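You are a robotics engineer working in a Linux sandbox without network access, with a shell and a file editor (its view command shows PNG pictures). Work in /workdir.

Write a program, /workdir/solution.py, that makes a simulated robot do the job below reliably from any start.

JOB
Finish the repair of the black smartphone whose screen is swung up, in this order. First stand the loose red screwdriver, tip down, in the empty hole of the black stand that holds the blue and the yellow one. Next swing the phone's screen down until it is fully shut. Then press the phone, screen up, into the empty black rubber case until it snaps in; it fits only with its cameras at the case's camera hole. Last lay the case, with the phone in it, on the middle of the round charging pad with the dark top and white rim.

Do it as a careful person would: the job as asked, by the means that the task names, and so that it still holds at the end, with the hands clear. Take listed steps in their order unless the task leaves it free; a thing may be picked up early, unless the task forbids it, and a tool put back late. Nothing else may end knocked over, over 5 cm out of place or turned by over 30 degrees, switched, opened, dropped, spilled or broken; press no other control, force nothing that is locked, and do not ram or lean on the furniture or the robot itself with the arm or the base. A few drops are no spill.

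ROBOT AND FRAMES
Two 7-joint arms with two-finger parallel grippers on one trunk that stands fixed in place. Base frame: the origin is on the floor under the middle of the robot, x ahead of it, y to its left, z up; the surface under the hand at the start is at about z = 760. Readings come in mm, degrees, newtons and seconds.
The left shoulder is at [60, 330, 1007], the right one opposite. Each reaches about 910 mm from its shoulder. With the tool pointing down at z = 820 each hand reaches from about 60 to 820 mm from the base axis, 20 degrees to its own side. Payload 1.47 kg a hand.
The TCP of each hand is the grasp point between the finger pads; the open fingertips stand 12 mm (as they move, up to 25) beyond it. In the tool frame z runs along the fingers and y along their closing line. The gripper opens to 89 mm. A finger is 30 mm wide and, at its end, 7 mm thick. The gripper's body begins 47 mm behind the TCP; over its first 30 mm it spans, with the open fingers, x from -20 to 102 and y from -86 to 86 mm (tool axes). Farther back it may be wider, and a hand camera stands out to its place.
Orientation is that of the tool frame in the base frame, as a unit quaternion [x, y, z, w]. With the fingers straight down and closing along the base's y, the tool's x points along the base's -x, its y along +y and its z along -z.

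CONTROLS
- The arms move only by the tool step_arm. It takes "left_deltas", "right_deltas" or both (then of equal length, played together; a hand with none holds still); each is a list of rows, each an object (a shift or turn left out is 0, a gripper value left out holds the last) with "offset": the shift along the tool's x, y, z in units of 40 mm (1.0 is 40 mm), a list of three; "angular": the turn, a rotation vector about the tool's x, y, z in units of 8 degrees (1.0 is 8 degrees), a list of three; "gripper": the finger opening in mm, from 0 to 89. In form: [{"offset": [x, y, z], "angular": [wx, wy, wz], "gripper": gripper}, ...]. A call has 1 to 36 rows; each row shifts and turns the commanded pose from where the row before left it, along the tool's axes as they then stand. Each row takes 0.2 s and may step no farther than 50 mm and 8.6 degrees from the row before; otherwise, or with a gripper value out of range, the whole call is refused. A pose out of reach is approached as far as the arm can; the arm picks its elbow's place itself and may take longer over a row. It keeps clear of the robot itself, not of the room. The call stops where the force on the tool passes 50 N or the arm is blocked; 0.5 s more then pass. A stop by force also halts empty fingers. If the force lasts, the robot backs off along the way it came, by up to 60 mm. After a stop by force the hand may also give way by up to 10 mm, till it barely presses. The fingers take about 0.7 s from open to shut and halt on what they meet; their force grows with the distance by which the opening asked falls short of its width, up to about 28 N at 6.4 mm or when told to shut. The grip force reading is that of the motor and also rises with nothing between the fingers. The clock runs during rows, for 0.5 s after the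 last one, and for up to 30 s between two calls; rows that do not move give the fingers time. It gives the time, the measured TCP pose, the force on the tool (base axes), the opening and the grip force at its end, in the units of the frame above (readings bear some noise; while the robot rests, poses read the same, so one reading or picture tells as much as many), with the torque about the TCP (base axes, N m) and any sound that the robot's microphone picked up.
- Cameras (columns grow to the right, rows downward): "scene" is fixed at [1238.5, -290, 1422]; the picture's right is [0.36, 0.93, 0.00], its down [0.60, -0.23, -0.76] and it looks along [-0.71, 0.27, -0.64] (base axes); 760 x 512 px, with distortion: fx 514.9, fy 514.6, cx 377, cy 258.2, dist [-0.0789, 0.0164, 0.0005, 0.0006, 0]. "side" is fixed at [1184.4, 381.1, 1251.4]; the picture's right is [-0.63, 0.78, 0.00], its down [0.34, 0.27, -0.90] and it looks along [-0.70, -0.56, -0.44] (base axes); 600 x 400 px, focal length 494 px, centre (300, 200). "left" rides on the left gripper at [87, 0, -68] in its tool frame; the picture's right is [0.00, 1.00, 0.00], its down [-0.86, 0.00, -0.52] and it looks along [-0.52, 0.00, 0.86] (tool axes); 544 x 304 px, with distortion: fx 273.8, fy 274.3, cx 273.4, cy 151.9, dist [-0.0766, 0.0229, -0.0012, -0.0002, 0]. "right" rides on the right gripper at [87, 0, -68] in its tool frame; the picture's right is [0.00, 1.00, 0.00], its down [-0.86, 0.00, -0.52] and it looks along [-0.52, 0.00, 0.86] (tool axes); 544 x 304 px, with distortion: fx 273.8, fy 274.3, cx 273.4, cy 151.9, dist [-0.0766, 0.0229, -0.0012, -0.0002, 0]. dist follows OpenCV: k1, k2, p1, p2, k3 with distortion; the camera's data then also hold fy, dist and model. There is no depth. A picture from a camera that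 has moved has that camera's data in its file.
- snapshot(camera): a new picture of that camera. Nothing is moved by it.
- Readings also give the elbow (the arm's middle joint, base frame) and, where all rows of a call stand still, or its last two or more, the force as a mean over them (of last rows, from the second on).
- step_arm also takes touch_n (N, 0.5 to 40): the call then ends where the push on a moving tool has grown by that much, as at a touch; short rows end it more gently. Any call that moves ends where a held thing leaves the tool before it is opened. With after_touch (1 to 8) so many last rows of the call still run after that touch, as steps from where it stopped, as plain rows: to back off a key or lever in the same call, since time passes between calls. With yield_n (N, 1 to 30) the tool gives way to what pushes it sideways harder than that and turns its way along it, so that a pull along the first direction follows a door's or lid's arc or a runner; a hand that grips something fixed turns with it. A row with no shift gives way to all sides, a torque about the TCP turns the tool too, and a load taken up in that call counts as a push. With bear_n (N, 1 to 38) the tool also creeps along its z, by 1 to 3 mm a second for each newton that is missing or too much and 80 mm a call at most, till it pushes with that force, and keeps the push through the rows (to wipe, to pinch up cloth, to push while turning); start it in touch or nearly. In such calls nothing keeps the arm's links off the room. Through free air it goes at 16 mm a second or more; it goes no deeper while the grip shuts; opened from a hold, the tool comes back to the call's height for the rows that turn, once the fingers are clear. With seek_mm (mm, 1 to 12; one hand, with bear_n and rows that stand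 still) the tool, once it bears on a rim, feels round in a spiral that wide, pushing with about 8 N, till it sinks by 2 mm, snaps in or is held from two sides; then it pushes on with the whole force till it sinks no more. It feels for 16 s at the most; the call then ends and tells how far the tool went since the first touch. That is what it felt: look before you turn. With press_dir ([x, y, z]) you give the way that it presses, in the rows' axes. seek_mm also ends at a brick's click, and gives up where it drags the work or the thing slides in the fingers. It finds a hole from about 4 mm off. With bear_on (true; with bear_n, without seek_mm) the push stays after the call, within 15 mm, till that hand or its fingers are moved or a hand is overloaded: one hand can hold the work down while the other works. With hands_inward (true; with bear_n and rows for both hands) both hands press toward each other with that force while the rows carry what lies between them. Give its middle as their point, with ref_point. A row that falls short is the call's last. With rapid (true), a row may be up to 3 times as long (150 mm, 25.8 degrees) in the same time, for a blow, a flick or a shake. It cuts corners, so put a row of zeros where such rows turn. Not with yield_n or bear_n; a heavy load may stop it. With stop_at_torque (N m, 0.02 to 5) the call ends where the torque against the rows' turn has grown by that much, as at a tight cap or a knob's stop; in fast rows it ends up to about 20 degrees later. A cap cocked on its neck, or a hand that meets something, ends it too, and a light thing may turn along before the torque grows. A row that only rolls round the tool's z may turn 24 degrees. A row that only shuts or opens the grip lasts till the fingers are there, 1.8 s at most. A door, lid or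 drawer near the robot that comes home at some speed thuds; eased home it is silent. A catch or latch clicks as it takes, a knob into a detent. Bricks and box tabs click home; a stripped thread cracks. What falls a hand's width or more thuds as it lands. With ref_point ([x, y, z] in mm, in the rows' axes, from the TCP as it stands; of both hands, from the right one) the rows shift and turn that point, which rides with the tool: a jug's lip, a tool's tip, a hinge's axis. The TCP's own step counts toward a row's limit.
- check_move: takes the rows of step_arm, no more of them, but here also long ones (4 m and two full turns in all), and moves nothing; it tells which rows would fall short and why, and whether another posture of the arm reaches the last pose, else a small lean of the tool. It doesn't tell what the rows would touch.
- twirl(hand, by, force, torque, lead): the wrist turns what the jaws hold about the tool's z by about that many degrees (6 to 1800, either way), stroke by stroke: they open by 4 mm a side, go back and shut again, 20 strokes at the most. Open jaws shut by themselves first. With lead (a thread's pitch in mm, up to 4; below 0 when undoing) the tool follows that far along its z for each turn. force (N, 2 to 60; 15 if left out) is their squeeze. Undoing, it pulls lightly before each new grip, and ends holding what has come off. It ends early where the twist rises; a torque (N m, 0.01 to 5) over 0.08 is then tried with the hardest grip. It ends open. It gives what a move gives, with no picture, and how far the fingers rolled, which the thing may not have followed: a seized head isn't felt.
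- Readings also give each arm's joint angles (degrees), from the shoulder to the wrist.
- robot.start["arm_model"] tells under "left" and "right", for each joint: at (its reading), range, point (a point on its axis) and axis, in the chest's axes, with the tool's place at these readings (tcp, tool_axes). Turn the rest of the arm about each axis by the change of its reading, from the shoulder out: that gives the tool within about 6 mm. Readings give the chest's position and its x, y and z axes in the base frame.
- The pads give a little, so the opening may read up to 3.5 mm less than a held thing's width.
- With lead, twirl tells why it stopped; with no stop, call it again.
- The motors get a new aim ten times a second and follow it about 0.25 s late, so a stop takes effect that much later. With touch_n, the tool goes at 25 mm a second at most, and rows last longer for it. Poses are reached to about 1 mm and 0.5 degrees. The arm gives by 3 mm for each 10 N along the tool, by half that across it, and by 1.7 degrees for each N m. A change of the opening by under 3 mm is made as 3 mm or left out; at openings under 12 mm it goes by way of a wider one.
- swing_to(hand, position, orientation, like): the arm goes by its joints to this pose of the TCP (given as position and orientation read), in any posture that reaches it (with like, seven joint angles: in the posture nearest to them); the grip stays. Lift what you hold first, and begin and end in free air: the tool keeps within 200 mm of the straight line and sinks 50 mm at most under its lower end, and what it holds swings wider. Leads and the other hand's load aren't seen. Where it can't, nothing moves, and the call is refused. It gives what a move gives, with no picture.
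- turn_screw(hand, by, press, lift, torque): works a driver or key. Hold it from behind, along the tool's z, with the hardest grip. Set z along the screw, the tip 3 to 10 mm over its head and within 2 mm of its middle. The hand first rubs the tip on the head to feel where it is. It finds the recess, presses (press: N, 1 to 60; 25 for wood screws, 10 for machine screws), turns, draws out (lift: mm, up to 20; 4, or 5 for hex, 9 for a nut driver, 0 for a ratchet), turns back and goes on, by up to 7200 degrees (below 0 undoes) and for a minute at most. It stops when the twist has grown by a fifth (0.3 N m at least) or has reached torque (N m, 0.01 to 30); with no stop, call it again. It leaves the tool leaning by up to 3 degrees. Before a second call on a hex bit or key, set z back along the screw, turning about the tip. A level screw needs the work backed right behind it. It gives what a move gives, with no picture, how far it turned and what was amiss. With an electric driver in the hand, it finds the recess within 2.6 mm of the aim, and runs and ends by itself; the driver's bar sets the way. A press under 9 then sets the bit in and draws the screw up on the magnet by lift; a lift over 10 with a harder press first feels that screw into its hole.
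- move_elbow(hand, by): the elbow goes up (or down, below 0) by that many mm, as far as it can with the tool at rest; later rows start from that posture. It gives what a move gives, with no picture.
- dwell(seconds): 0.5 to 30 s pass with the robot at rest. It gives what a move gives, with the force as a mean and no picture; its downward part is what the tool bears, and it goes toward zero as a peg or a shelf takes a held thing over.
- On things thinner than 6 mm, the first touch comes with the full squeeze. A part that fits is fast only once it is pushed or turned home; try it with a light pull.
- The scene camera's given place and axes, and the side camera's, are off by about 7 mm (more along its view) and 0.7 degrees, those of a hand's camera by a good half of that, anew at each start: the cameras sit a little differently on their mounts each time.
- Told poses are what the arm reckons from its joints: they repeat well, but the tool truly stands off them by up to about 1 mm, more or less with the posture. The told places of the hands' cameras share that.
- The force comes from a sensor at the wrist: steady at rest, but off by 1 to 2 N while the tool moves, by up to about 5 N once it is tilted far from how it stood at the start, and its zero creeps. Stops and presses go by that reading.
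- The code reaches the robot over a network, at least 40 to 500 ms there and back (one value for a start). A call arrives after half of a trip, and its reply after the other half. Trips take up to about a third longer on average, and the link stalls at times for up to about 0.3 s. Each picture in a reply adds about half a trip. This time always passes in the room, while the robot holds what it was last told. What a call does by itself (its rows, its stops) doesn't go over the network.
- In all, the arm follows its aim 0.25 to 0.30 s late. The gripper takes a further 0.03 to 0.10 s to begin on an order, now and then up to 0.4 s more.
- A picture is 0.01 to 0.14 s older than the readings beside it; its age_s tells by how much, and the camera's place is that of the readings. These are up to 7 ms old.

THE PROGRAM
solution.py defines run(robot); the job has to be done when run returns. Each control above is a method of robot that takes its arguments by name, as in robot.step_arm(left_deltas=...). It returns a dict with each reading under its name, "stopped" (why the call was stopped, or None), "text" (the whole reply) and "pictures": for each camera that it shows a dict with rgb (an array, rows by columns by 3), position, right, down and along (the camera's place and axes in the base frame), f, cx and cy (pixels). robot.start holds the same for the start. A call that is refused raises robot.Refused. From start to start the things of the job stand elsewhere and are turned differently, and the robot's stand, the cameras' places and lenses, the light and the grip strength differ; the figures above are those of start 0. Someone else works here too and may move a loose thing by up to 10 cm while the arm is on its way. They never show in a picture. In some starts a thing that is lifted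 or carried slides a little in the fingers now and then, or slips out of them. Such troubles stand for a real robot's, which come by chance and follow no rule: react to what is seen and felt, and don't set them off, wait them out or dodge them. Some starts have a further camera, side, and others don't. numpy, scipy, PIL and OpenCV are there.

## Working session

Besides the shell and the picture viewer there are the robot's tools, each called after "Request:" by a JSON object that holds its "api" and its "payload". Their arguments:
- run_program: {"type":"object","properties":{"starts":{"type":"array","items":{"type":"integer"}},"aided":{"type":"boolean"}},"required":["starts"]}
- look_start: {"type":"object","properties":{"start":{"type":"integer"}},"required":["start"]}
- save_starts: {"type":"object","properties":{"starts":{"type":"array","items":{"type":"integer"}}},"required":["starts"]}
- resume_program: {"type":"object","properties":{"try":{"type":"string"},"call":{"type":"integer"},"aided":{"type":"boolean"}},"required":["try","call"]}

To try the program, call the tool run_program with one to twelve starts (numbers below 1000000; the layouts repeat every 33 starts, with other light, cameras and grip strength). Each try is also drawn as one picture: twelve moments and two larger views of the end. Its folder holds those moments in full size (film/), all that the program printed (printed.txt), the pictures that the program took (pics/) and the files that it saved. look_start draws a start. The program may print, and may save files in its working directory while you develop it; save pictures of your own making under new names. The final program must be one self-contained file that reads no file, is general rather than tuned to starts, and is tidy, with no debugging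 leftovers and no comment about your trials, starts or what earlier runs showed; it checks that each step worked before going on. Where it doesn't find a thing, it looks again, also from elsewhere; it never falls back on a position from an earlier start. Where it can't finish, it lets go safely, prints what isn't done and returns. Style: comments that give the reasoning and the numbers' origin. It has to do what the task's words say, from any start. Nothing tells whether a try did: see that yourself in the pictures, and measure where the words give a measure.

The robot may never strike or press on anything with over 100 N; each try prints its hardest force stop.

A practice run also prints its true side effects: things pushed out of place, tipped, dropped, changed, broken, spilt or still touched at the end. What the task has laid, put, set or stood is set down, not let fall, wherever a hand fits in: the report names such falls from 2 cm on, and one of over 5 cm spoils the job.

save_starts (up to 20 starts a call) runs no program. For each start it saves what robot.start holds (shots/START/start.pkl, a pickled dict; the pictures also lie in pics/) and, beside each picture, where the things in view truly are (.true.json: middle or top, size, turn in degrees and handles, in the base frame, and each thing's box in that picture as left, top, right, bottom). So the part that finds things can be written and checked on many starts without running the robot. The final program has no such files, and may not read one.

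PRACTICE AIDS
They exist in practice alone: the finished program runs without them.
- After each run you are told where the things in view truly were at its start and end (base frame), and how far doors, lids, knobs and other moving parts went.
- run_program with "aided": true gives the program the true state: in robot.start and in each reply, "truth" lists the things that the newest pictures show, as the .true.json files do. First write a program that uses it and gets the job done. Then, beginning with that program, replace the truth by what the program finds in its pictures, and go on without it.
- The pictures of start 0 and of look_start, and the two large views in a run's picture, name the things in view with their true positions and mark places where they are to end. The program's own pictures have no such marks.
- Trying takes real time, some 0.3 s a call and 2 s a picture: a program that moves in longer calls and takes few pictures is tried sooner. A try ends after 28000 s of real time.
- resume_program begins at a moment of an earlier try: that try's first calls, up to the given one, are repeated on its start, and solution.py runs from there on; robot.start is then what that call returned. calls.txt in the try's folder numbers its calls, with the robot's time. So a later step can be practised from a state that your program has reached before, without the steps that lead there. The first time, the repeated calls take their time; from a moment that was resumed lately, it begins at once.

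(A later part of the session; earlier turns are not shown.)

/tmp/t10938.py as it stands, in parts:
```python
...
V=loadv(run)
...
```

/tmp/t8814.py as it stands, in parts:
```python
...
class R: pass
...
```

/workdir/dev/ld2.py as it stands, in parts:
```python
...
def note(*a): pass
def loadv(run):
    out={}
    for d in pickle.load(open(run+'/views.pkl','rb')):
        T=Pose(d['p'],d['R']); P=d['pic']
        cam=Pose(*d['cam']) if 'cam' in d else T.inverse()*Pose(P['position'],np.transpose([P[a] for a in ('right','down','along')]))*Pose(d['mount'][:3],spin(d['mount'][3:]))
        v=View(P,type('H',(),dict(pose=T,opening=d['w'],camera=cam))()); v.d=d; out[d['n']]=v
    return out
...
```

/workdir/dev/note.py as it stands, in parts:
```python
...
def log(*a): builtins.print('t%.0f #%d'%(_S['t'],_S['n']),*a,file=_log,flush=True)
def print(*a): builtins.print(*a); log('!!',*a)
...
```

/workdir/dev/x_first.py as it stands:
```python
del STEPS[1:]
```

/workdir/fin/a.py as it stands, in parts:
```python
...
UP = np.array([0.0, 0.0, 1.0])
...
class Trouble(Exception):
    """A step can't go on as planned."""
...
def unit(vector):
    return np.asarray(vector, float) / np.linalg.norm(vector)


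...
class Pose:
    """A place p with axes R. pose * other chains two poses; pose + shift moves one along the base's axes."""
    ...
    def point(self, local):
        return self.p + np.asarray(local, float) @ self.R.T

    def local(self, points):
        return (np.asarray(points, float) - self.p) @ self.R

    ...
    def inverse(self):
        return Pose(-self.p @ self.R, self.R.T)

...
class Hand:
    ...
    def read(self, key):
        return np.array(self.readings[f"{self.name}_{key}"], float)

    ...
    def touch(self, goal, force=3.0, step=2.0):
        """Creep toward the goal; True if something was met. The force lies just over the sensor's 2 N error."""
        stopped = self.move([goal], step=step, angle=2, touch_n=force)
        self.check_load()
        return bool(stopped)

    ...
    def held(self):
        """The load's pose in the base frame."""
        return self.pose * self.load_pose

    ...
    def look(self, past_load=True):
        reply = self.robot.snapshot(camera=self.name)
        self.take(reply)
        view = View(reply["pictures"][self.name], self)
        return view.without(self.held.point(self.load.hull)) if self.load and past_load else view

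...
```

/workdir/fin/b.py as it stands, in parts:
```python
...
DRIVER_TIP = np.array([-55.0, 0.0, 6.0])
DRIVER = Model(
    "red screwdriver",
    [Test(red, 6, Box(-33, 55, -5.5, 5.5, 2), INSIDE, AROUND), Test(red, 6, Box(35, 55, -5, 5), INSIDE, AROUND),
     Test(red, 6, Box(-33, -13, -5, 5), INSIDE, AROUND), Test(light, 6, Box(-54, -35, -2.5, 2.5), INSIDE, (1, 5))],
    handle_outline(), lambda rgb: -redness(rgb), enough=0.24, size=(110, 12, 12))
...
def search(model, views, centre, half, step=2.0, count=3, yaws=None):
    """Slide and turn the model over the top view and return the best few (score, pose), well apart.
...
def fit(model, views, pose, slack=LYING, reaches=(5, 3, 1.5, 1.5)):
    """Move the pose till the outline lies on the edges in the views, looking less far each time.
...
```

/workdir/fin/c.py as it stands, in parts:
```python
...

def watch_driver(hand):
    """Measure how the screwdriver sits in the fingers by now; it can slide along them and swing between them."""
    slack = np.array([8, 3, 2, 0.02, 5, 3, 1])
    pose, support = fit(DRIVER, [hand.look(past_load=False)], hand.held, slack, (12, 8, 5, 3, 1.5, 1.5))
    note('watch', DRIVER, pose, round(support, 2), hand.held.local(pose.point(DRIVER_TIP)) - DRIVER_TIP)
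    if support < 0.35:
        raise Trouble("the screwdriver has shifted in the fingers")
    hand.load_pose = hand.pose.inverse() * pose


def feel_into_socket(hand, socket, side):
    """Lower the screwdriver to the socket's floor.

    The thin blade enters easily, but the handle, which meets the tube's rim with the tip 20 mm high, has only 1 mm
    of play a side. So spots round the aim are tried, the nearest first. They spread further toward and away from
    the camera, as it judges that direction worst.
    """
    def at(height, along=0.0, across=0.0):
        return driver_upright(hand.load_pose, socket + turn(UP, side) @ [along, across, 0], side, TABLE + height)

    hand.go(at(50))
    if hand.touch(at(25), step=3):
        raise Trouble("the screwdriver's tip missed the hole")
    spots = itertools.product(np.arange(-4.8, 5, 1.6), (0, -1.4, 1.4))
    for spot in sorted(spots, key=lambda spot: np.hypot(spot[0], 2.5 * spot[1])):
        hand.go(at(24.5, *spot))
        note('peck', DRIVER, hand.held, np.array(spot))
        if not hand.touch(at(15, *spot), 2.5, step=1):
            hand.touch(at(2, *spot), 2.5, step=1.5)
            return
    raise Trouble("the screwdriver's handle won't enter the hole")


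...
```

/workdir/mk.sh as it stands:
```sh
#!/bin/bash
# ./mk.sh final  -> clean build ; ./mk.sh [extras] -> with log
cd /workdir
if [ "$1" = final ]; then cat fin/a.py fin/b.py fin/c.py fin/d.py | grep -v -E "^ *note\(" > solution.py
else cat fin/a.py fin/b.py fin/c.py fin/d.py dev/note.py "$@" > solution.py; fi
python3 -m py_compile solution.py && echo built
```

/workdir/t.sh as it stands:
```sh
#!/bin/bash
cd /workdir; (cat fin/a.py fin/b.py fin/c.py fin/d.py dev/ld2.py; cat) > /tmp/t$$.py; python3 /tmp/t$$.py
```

Request:
{"api": "resume_program", "payload": {"try": "043_start81", "call": 110, "aided": true}}

```text
start 81: the program ran to its end; ended at 236 s after 7 calls; force stops 0; side effects: none; picture: runs/048_start81/film.png
truly, at the start (base frame, mm): red precision screwdriver middle [310.0, 350.0, 766.0], turned -90.0 degrees; front driver stand hole top [462.0, -40.0, 764.0], turned -90.0 degrees; phone screen middle [388.0, 211.0, 804.0], turned to 95.0 degrees (shut 0.0, open 115.0); black phone case middle [298.0, 9.0, 765.0], turned -72.0 degrees; charging pad top [632.0, 70.0, 770.0], turned 174.0 degrees; blue precision screwdriver middle [492.0, -38.0, 819.0], turned -90.0 degrees; yellow precision screwdriver middle [520.0, -38.0, 819.0], turned -90.0 degrees; black driver stand middle [490.0, -40.0, 781.0], turned -90.0 degrees; grey loudspeaker middle [519.0, 50.0, 763.0], turned -90.0 degrees; clear zip bag middle [540.0, 57.0, 765.0], its own corners [[469.0, 61.0, 775.0], [502.0, -4.0, 767.0], [612.0, 53.0, 761.0], [578.0, 118.0, 763.0]], 100% lying open; wireless charging pad cord middle [626.0, 31.0, 785.0]; black speaker module middle [458.0, 85.0, 772.0], turned -152.0 degrees; opened phone middle [463.0,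 83.0, 767.0], turned -94.0 degrees; red phone battery middle [453.0, 84.0, 768.0], turned -94.0 degrees; black sub board middle [529.0, 90.0, 762.0], turned -90.0 degrees; flat screen pouch middle [463.0, 84.0, 762.0], turned -89.0 degrees
truly, at the end (base frame, mm): red precision screwdriver middle [467.0, -43.0, 818.0], turned 65.0 degrees; front driver stand hole top [462.0, -40.0, 764.0], turned -90.0 degrees; phone screen middle [388.0, 211.0, 804.0], turned to 95.0 degrees (shut 0.0, open 115.0); black phone case middle [298.0, 9.0, 765.0], turned -72.0 degrees; charging pad top [632.0, 70.0, 770.0], turned 174.0 degrees; blue precision screwdriver middle [492.0, -38.0, 819.0], turned -90.0 degrees; yellow precision screwdriver middle [520.0, -38.0, 819.0], turned -90.0 degrees; black driver stand middle [490.0, -40.0, 781.0], turned -90.0 degrees; black speaker module middle [458.0, 85.0, 772.0], turned -152.0 degrees; red phone battery middle [453.0, 84.0, 768.0], turned -94.0 degrees; opened phone middle [463.0, 83.0, 767.0], turned -94.0 degrees; flat screen pouch middle [463.0, 84.0, 762.0], turned -89.0 degrees; grey loudspeaker middle [519.0, 50.0, 763.0], turned -90.0 degrees; clear zip bag middle [540.0, 57.0, 765.0], its own corners [[469.0, 61.0, 775.0], [502.0, -4.0, 767.0], [612.0, 53.0, 761.0], [578.0, 118.0, 763.0]], 100% lying open; black sub board middle [529.0, 90.0, 762.0], turned -90.0 degrees; black charging port board middle [526.0, 114.0, 762.0], turned -90.0 degrees
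truly, parts that move: phone screen turns from 0 (shut) to 115 (open) degrees: 95 at the start, 95 to 95 on the way, 95 at the end; right mouse button slides from 0 (shut) to 1 (open) mm: -0 at the start, -0 to -0 on the way, -0 at the end; microscope head slides from 0 (shut) to 50 (open) mm: -0 at the start, -0 to -0 on the way, -0 at the end; left mouse button slides from 0 (shut) to 1 (open) mm: -0 at the start, -0 to -0 on the way, -0 at the end; mouse wheel turns from 0 (shut) to 360 (open) degrees: -0 at the start, -0 to -0 on the way, -0 at the end; battery connector turns from 0 (shut) to 45 (open) degrees: 0 at the start, 0 to 0 on the way, 0 at the end; screen connector turns from 0 (shut) to 45 (open) degrees: 0 at the start, 0 to 0 on the way, 0 at the end
```

```bash
cd /workdir && for r in runs/04[6-8]_*; do echo $r; grep -v posture $r/log.txt; done; for r in 043_start129 041_start61 043_start81; do grep -E "watch red|peck|inserted" runs/$r/log.txt | sed -E 's/  +/ /g' | cut -c1-170; done
```

```text
runs/046_start129
t146 #1 start [ 384.5 -170.7  846.3] 9.9 [405.0, -178.0, 819.0] 3 [764.0, 874.0] [ 0.4 -0.4  1. ]
t148 #3 seated True [ 384.6 -170.7  846.3] 9.9 [405.0, -178.0, 819.0] 3 [764.0, 874.0] [ 0.3 -0.3  1.2]
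t149 #5 released [ 384.6 -170.7  846.2] 23.6 [410.0, -179.0, 818.0] 12 [763.0, 873.0] [ 0.2 -0.2  0.6]
t151 #7 back [ 331.2 -151.8  887.1] 23.6 [410.0, -179.0, 818.0] 12 [763.0, 873.0] [ 0.4 -0.1  0.7]
t151 #7 end, real 10 s
runs/047_start61
t142 #1 start [ 342.6  126.6 1060.4] 23.7 [417.0, 163.0, 818.0] 12 [763.0, 873.0] [ 0.3 -0.1  0.6]
t144 #3 seated False [ 342.2  127.3 1053.1] 23.7 [417.0, 163.0, 818.0] 12 [763.0, 873.0] [0.3 0.2 0.6]
t146 #5 released [ 342.2  127.3 1053.1] 37.6 [417.0, 163.0, 818.0] 12 [763.0, 873.0] [0.2 0.3 0.4]
t148 #7 back [ 290.7  102.6 1093.2] 37.6 [417.0, 163.0, 818.0] 12 [763.0, 873.0] [-0.3  0.   0.4]
t148 #7 end, real 9 s
runs/048_start81
t229 #1 start [443.3 -30.9 856.1] 9.5 [462.0, -40.0, 820.0] 3 [765.0, 876.0] [-0.1  0.1  0. ]
t232 #3 seated True [443.9 -30.8 854.7] 9.5 [462.0, -40.0, 819.0] 4 [764.0, 874.0] [0.1 0.2 0.4]
t234 #5 released [443.9 -30.8 854.7] 23.5 [467.0, -43.0, 818.0] 12 [763.0, 873.0] [-0.4  0.1  0.1]
t236 #7 back [385.2  -4.1 882.5] 23.5 [467.0, -43.0, 818.0] 12 [763.0, 873.0] [-0.1  0.1  0.1]
t236 #7 end, real 13 s
t136 #50 watch red screwdriver [ 410.7 -179.1 876.4] yaw 160.6 ERR [-1. -0.1 -1.2] 179.6 tilt 1/84 1.0 [ 1. -0.1 -4.2]
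t140 #53 peck red screwdriver [ 409.4 -179.9 840.7] yaw 149.8 ERR [-1.3 1.1 -1.3] 168.8 tilt 5/90 [0. 0.]
t146 #55 inserted red screwdriver [ 408.6 -178.9 818. ] yaw -37.6 ERR [-2.1 1.2 -1. ] -17.6 tilt 3/90 [-0.8 1.1 3. ]
t128 #44 watch red screwdriver [416.7 162.5 874.7] yaw -154.1 ERR [-0.7 -0. -1.9] 179.9 tilt 0/85 0.97 [-2.3 -0.1 -3.7]
t136 #48 peck red screwdriver [417.4 162.6 829.9] yaw -132.5 ERR [-1. 0.1 -2.2] -158.5 tilt 4/90 [0. 0.] False [-0. 0.6 14.8] [0.1 0.1 0.3]
t138 #50 inserted red screwdriver [417.2 162.5 817.4] yaw 64.2 ERR [-1.2 -0.2 -2.6] 37.2 tilt 5/90 [-0.5 0.1 2.4] 0.0
t218 #105 watch red screwdriver [468.2 -40.9 872.4] yaw 154.2 ERR [ 0.8 1.6 -4. ] 178.2 tilt 0/86 1.0 [-3.2 0. -3.6]
t223 #108 peck red screwdriver [467.4 -41.5 839.9] yaw -72.7 ERR [-0. 1.1 -4.1] -48.7 tilt 4/90 [0. 0.]
t229 #110 inserted red screwdriver [467.2 -41.9 816. ] yaw 83.3 ERR [-0.2 0.7 -4. ] 107.3 tilt 3/90 [-0.6 0.4 1. ]
```

```bash
cd /workdir && grep -H "watch red" runs/0[23]*/log.txt runs/04[0-3]*/log.txt | sed -E 's/  +/ /g; s/\[ /[/g; s/runs\///; s/\/log.txt:t[0-9]+//; s/watch red screwdriver \[[^]]*\] yaw [-0-9.]+//' | awk '{print}' | cut -c1-120 | tail -90
```

```text
021_start0 #51  ERR [2.7 -2.2 0.4] -1.0 tilt 90/6 1.0 [0.3 0.2 0.6]
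022_start0 #98  ERR [2.1 -2.4 -0.9] -0.4 tilt 90/3 1.0 [-0.1 -0. 1.5]
022_start0 #102  ERR [-0.1 0.7 -1.3] -173.4 tilt 1/86 1.0 [-0.6 0.4 -0.5]
022_start2 #97  ERR [1.2 -0.6 1.9] 0.5 tilt 90/5 0.97 [0.6 0. 1.2]
022_start2 #101  ERR [-1.6 1.9 -0.3] -24.4 tilt 5/87 0.68 [-2.3 0.5 -1.2]
023_start10 #37  ERR [-0.7 -1.7 -3.4] -1.4 tilt 90/5 0.89 [-1.1 0.6 -1.7]
023_start10 #41  ERR [-1.4 1.7 -0.8] -168.9 tilt 4/84 0.71 [-0.6 -0.5 1.3]
023_start10 #70  ERR [-1.8 -2.3 -2.9] -0.8 tilt 90/3 1.0 [-0.2 0.3 -1.5]
023_start10 #74  ERR [-0.8 1. -1.7] -150.9 tilt 1/89 0.6 [0.4 -0.7 1. ]
023_start10 #103  ERR [-0.9 -1.9 -1.9] -0.3 tilt 90/3 1.0 [-0.4 -0.1 -1. ]
023_start10 #107  ERR [-0.1 1.6 -1.3] -157.5 tilt 0/90 0.42 [0.5 -0.4 0.9]
023_start13 #37  ERR [2.8 -0.9 0.1] -0.1 tilt 90/1 1.0 [-0.2 -0.4 -0.1]
023_start13 #41  ERR [1.4 -2.1 -1.3] 170.1 tilt 0/87 0.26 [0.1 0.5 -0.6]
023_start13 #67  ERR [2.3 -0.6 1. ] -0.6 tilt 90/-1 0.87 [0. -0.6 0.6]
023_start13 #71  ERR [1. 0.2 -1.3] -139.1 tilt 1/89 0.59 [0.7 0.6 -0.7]
024_start10 #40  ERR [-1.7 1.4 -2.3] -161.4 tilt 0/88 0.89 [-2.3 -0. -2. ]
024_start13 #58  ERR [1.8 -0.2 -1.1] -136.8 tilt 0/89 0.9 [-3.8 1.7 -0.7]
025_start1 #63  ERR [2.8 0.5 -2.4] 52.2 tilt 1/89 0.78 [0.3 -1.8 -0.9]
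025_start10 #40  ERR [-2.5 2.4 -1.7] -91.8 tilt 4/89 1.0 [-0.1 -1. -0.6]
025_start20 #40  ERR [-1.1 -1.6 -2.6] -136.5 tilt 1/90 0.84 [-4. -0.9 -0.7]
025_start3 #88  ERR [0.1 1. -5.2] 155.1 tilt 1/89 0.71 [-5.3 0.5 -0.4]
028_start0 #40  ERR [0.6 1.8 -1.5] 174.8 tilt 3/87 1.0 [-1.9 0.2 -2.1]
028_start2 #40  ERR [0.8 -0.8 -1.7] -118.5 tilt 1/89 0.82 [0.3 2.2 -0.9]
028_start4 #41  ERR [-0.6 0.4 -0.6] -128.3 tilt 2/89 1.0 [1.3 1.2 -1. ]
028_start5 #67  ERR [-0.4 0.7 -0.9] -33.5 tilt 0/89 1.0 [-0.6 1.1 -1. ]
028_start6 #40  ERR [0.7 -0.3 -2.6] -177.8 tilt 0/89 0.82 [1.6 -0.5 -1.3]
028_start7 #63  ERR [0.3 -1.4 2.8] 50.5 tilt 1/90 0.82 [-0.6 -0.7 -0.8]
033_start18 #44  ERR [-0.1 -1.4 -1.1] 179.0 tilt 0/85 1.0 [-2.5 -1.7 -3.1]
033_start19 #41  ERR [1.6 -0.4 -3.7] 123.2 tilt 1/90 0.72 [-3.8 -0.8 -0.5]
033_start22 #40  ERR [1.1 0.8 -1.5] -171.0 tilt 1/85 1.0 [-1.4 1.5 -3.3]
033_start24 #40  ERR [0.7 -0.9 -2.3] -121.4 tilt 1/89 1.0 [0.1 1. -0.7]
033_start26 #57  ERR [0.9 -0.4 -0.4] 114.5 tilt 1/90 1.0 [2.6 -0.4 -0.7]
033_start27 #40  ERR [-0.4 1. -1.2] -177.7 tilt 1/85 1.0 [0.3 -2.2 -3. ]
034_start15 #88  ERR [-0.5 0.2 -2.9] -75.9 tilt 2/89 1.0 [-3.2 0.1 -1. ]
034_start25 #70  ERR [1.6 0.1 -2.6] 27.4 tilt 0/89 0.82 [1. 0.7 -1.1]
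034_start28 #224  ERR [1.5 -1.1 -23.6] -115.2 tilt 177/90 0.62 [2.1 -2.2 -0.6]
034_start28 #284  ERR [-5. -5.1 -2.5] 177.0 tilt 3/89 1.0 [-3.2 -0.6 -1.1]
036_start28 #127  ERR [-0.5 -0.9 -3.6] -123.1 tilt 1/85 1.0 [-0.6 0.3 -3.7]
036_start29 #92  ERR [1.3 -1.7 -2.4] -142.2 tilt 6/89 1.0 [-0.2 0.5 -1.2]
036_start30 #162  ERR [1.2 0.2 -2.2] -143.6 tilt 3/87 0.84 [-4.4 0. -2.2]
036_start31 #91  ERR [-1.4 3.8 -1.8] -136.8 tilt 9/89 1.0 [-1.4 -0.4 -1.3]
036_start31 #120  ERR [-1. 4.4 -1.2] -149.8 tilt 7/89 1.0 [-0.9 0. -1.3]
036_start31 #152  ERR [-5.1 2.1 -0.5] -114.2 tilt 8/89 0.97 [-5. -0.5 -1.4]
036_start31 #183  ERR [5. -1.2 -2.2] -176.8 tilt 12/89 0.97 [0.5 1. -0.9]
036_start32 #71  ERR [-0.7 1.8 -1.8] 144.3 tilt 1/86 1.0 [-5.4 0.2 -1.7]
037_start13 #87  ERR [0.8 -0.6 -2.3] -178.6 tilt 0/89 0.84 [-4.6 -0.4 -1.3]
037_start17 #143  ERR [-1.3 -1.1 -3.9] 154.0 tilt 1/85 1.0 [-3.9 0. -3.4]
037_start21 #110  ERR [-0. -1.3 -3.4] -84.4 tilt 0/89 0.83 [-3.4 0.4 -1.1]
037_start23 #108  ERR [0.6 0.1 -1.8] 33.0 tilt 1/89 1.0 [0.3 0.7 -0.9]
037_start28 #194  ERR [1. 0.4 -4.1] -78.8 tilt 0/89 0.84 [-4.1 -0.6 -1.1]
037_start31 #90  ERR [0. -1. -2.7] -111.3 tilt 1/89 0.81 [0.4 0.3 -1. ]
039_start46 #49  ERR [1.4 -1.2 -2.1] -156.0 tilt 0/90 0.96 [-0.1 2.3 -0.9]
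039_start53 #49  ERR [0.5 -0.5 -3.6] 157.3 tilt 1/89 1.0 [-2.4 -0.6 -1.1]
039_start56 #49  ERR [-0.5 1.2 -2.9] -176.6 tilt 0/86 1.0 [-1.6 0. -3.3]
039_start57 #68  ERR [0.4 -0.6 -2.1] 150.5 tilt 1/89 1.0 [0.5 1.1 -1. ]
039_start58 #49  ERR [1.1 -0. -1.6] 169.2 tilt 0/90 0.83 [-3.7 0.3 -1. ]
040_start36 #49  ERR [-0.4 0.5 -1.3] -175.1 tilt 0/88 0.94 [0.2 -0.7 -2. ]
040_start48 #105  ERR [-0.3 0.4 -2.6] -170.9 tilt 1/86 0.97 [-1.5 0.2 -3.3]
040_start50 #112  ERR [-0.4 0.7 -3.8] 178.8 tilt 1/89 0.83 [-2.7 0.2 -1.3]
040_start50 #146  ERR [0.1 0.7 -3.4] 172.6 tilt 1/89 1.0 [-2.5 0.9 -1.3]
040_start51 #48  ERR [-0.4 -0.1 1. ] -149.3 tilt 0/89 0.57 [1.2 -1.5 0.3]
040_start54 #50  ERR [0.4 0.5 -7.1] -144.2 tilt 1/89 0.67 [-5.7 0.3 -0.4]
040_start61 #46  ERR [0.1 1.6 -4.3] 171.7 tilt 1/89 0.75 [0.1 1.3 -0.4]
041_start50 #48  ERR [0.4 0.5 -2.5] -171.3 tilt 0/90 0.82 [-0.7 -0.3 -0.8]
041_start61 #44  ERR [-0.7 -0. -1.9] 179.9 tilt 0/85 0.97 [-2.3 -0.1 -3.7]
041_start62 #89  ERR [0. 0.5 -3.1] -123.4 tilt 1/89 1.0 [-2.4 1. -1.1]
041_start63 #73  ERR [-2.3 0.7 -0.8] -160.9 tilt 1/87 0.88 [-2.2 1.2 -2. ]
041_start64 #50  ERR [0.5 -0.3 -1.4] 176.3 tilt 0/90 0.83 [-4.1 -1.8 -0.7]
041_start65 #49  ERR [0.1 -1.1 -2.6] -143.1 tilt 1/89 0.83 [-2.7 -0.1 -1.1]
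042_start79 #49  ERR [1.2 -1.6 0.5] -175.1 tilt 0/89 1.0 [0.4 0.6 -0.9]
042_start86 #49  ERR [-0. -0.4 -1.8] -152.8 tilt 0/90 1.0 [-2.9 0. -0.9]
042_start87 #50  ERR [-1.5 0.2 -2.1] 174.0 tilt 1/86 0.98 [-1.9 1. -3. ]
042_start90 #49  ERR [1.2 -1.1 -2.5] -127.1 tilt 1/89 1.0 [0.5 0.8 -1.1]
042_start95 #49  ERR [-1.3 -1.9 -2.1] -153.8 tilt 1/89 0.82 [0.5 -0.6 -1. ]
042_start96 #165  ERR [1.2 -0.5 -2.7] 95.6 tilt 0/89 0.83 [-2.8 0.4 -1.1]
043_start128 #49  ERR [1.2 -0.3 -2.4] -142.8 tilt 1/89 0.84 [-4. 0.3 -0.8]
043_start129 #50  ERR [-1. -0.1 -1.2] 179.6 tilt 1/84 1.0 [1. -0.1 -4.2]
043_start69 #65  ERR [0.7 -0.6 -2.6] 168.9 tilt 1/89 1.0 [-2.9 -1. -1.1]
043_start81 #105  ERR [0.8 1.6 -4. ] 178.2 tilt 0/86 1.0 [-3.2 0. -3.6]
```

```bash
cd /workdir && ./t.sh <<'EOF'
import re
S=[]
for run in sorted(glob.glob('/workdir/runs/03[3-9]_*')+glob.glob('/workdir/runs/04[0-3]_*')):
    try: L=[l for l in open(run+'/log.txt') if 'watch red' in l]; V=loadv(run) if L else None
    except Exception as e: continue
    for l in L:
        n=int(re.search(r'#(\d+)',l)[1]); v=V.get(n)
        if v is None or not v.d['grip']: continue
        t=v.d['truth']['red precision screwdriver']
        S.append((run[-12:],v,v.tool_pose*Pose(*v.d['grip']),np.array(t['centre']),t['tilt']))
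print(len(S))
for slack in ([8,3,2,.02,5,3,1],[8,3,2,.02,2,3,1],[8,3,2,.02,1,3,1],[8,3,1,.02,.5,3,1],[8,3,.5,.02,.02,3,1],[8,1,.5,.02,.02,1,1]):
    E=[]
    for r,v,b,c,tl in S:
        if tl>1: continue
        p,s=fit(DRIVER,[v],b,np.array(slack),(12,8,5,3,1.5,1.5))
        d=unit(v.tool_pose.R[:,2]*[1,1,0]); A=np.array([d,np.cross(UP,d),UP])
        E.append([*(A@(p.point([-33,0,6])-(c-33*UP))),np.degrees(np.arccos(p.R[2,0])),s])
    E=np.array(E); print(slack,'mean',E.mean(0).round(2),'sd',E.std(0).round(2),'max',np.abs(E).max(0),'min support %.2f'%E[:,4].min())
E=[]
for r,v,p,c,tl in S:
    if tl>1: continue
    d=unit(v.tool_pose.R[:,2]*[1,1,0]); A=np.array([d,np.cross(UP,d),UP]); E.append(A@(p.point([-33,0,6])-(c-33*UP)))
E=np.array(E); print('no fit',E.mean(0),E.std(0),np.abs(E).max(0))
for r,v,b,c,tl in S:
    if tl>1:
        d=unit(v.tool_pose.R[:,2]*[1,1,0]); A=np.array([d,np.cross(UP,d),UP])
        print(r,tl,A@(c-b.point([0,0,6])),[ (lambda p,s:(A@(p.point([0,0,6])-c),round(s,2)))(*fit(DRIVER,[v],b,np.array(sl),(12,8,5,3,1.5,1.5))) for sl in ([8,3,2,.02,5,3,1],[8,3,1,.02,.5,3,1])])
EOF
```

```text
52
[8, 3, 2, 0.02, 5, 3, 1] mean [ 1.2  0.3 -2.4  1.9  0.9] sd [0.7 0.7 1.4 1.8 0.1] max [2.5 1.7 7.1 5.9 1. ] min support 0.57
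[8, 3, 2, 0.02, 2, 3, 1] mean [ 0.4  0.4 -2.3  0.6  0.9] sd [0.8 0.7 1.8 0.5 0.1] max [2.  1.8 8.1 1.8 1. ] min support 0.61
[8, 3, 2, 0.02, 1, 3, 1] mean [ 0.2  0.4 -2.2  0.4  0.9] sd [0.9 0.7 1.8 0.2 0.1] max [1.9 1.8 8.1 0.8 1. ] min support 0.60
[8, 3, 1, 0.02, 0.5, 3, 1] mean [ 0.3  0.3 -2.   0.3  0.8] sd [0.6 0.7 2.  0.2 0.1] max [1.6 1.7 8.1 0.7 1. ] min support 0.54
[8, 3, 0.5, 0.02, 0.02, 3, 1] mean [ 0.3  0.3 -2.1  0.3  0.8] sd [0.5 0.7 1.9 0.2 0.1] max [1.5 1.7 8.1 0.8 1. ] min support 0.65
[8, 1, 0.5, 0.02, 0.02, 1, 1] mean [ 0.2  0.3 -1.8  0.2  0.8] sd [0.5 0.7 1.8 0.1 0.1] max [1.5 1.7 7.1 0.6 1. ] min support 0.60
no fit [ 0.2  0.3 -0.7] [0.5 0.8 1.8] [1.5 1.8 4.5]
/034_start15 2 [ 0.9 -0.2 -0.3] [(array([-0.5,  0.2, -2.9]), 1.0), (array([-0.8,  0.2, -2.8]), 1.0)]
/034_start28 177 [-1.2 -0.8 25.6] [(array([  1.5,  -1.1, -23.6]), 0.62), (array([  1.3,  -1.1, -23.5]), 0.62)]
/034_start28 3 [ 8.   0.2 -0.7] [(array([-7.1, -0.1, -2.5]), 1.0), (array([-7.6, -0. , -2.5]), 1.0)]
/036_start29 6 [-1.5 -0.3  2.2] [(array([ 2. ,  0.6, -2.4]), 1.0), (array([ 1.6,  0.6, -2.4]), 1.0)]
/036_start30 3 [-0.9 -1.1 -2.3] [(array([-0.2,  1.2, -2.2]), 0.84), (array([1. , 1.2, 1. ]), 0.83)]
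/036_start31 9 [ 4.7 -0.5  0.4] [(array([-4.1,  0.1, -1.8]), 1.0), (array([-4.5,  0.1, -1.7]), 1.0)]
/036_start31 7 [ 5.1 -0.8  0.3] [(array([-4.5,  0.5, -1.2]), 1.0), (array([-5. ,  0.5, -1. ]), 1.0)]
/036_start31 8 [ 5.7 -0.5 -4.5] [(array([-5.5,  0.3, -0.5]), 0.97), (array([-5.7,  0.3, -0.2]), 0.96)]
/036_start31 12 [-4.7  0.6  2.6] [(array([ 5.1,  0.5, -2.2]), 0.97), (array([ 4.8,  0.5, -2.1]), 0.97)]
```

```bash
cd /workdir && python3 - <<'EOF'
p='fin/c.py'; s=open(p).read()
a=s.index('def watch_driver'); b=s.index('def feel_into_socket')
s=s[:a]+'''def watch_driver(hand):
    """Measure how far the screwdriver has slid along its length. One picture can't tell a lean along its view."""
    slack = np.array([8, 1.5, 0.5, 0.02, 0.02, 1.5, 1])
    pose, support = fit(DRIVER, [hand.look(past_load=False)], hand.held, slack, (12, 8, 5, 3, 1.5, 1.5))
    note('watch', DRIVER, pose, round(support, 2), hand.held.local(pose.point(DRIVER_TIP)) - DRIVER_TIP)
    # A handle that ends about a blade's length off may as well be held the wrong way up.
    if support < 0.35 or np.linalg.norm(pose.p - hand.held.p) > 18:
        raise Trouble("the screwdriver has shifted in the fingers")
    hand.load_pose = hand.pose.inverse() * pose


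'''+s[b:]
s=s.replace('''            hand.touch(at(2, *spot), 2.5, step=1.5)
''','''            hand.touch(at(-5, *spot), 2.5, step=1.5)  # right onto the floor, or the tip skids aside when let go
''')
open(p,'w').write(s)
EOF
./mk.sh dev/x_first.py
```

```text
built
```

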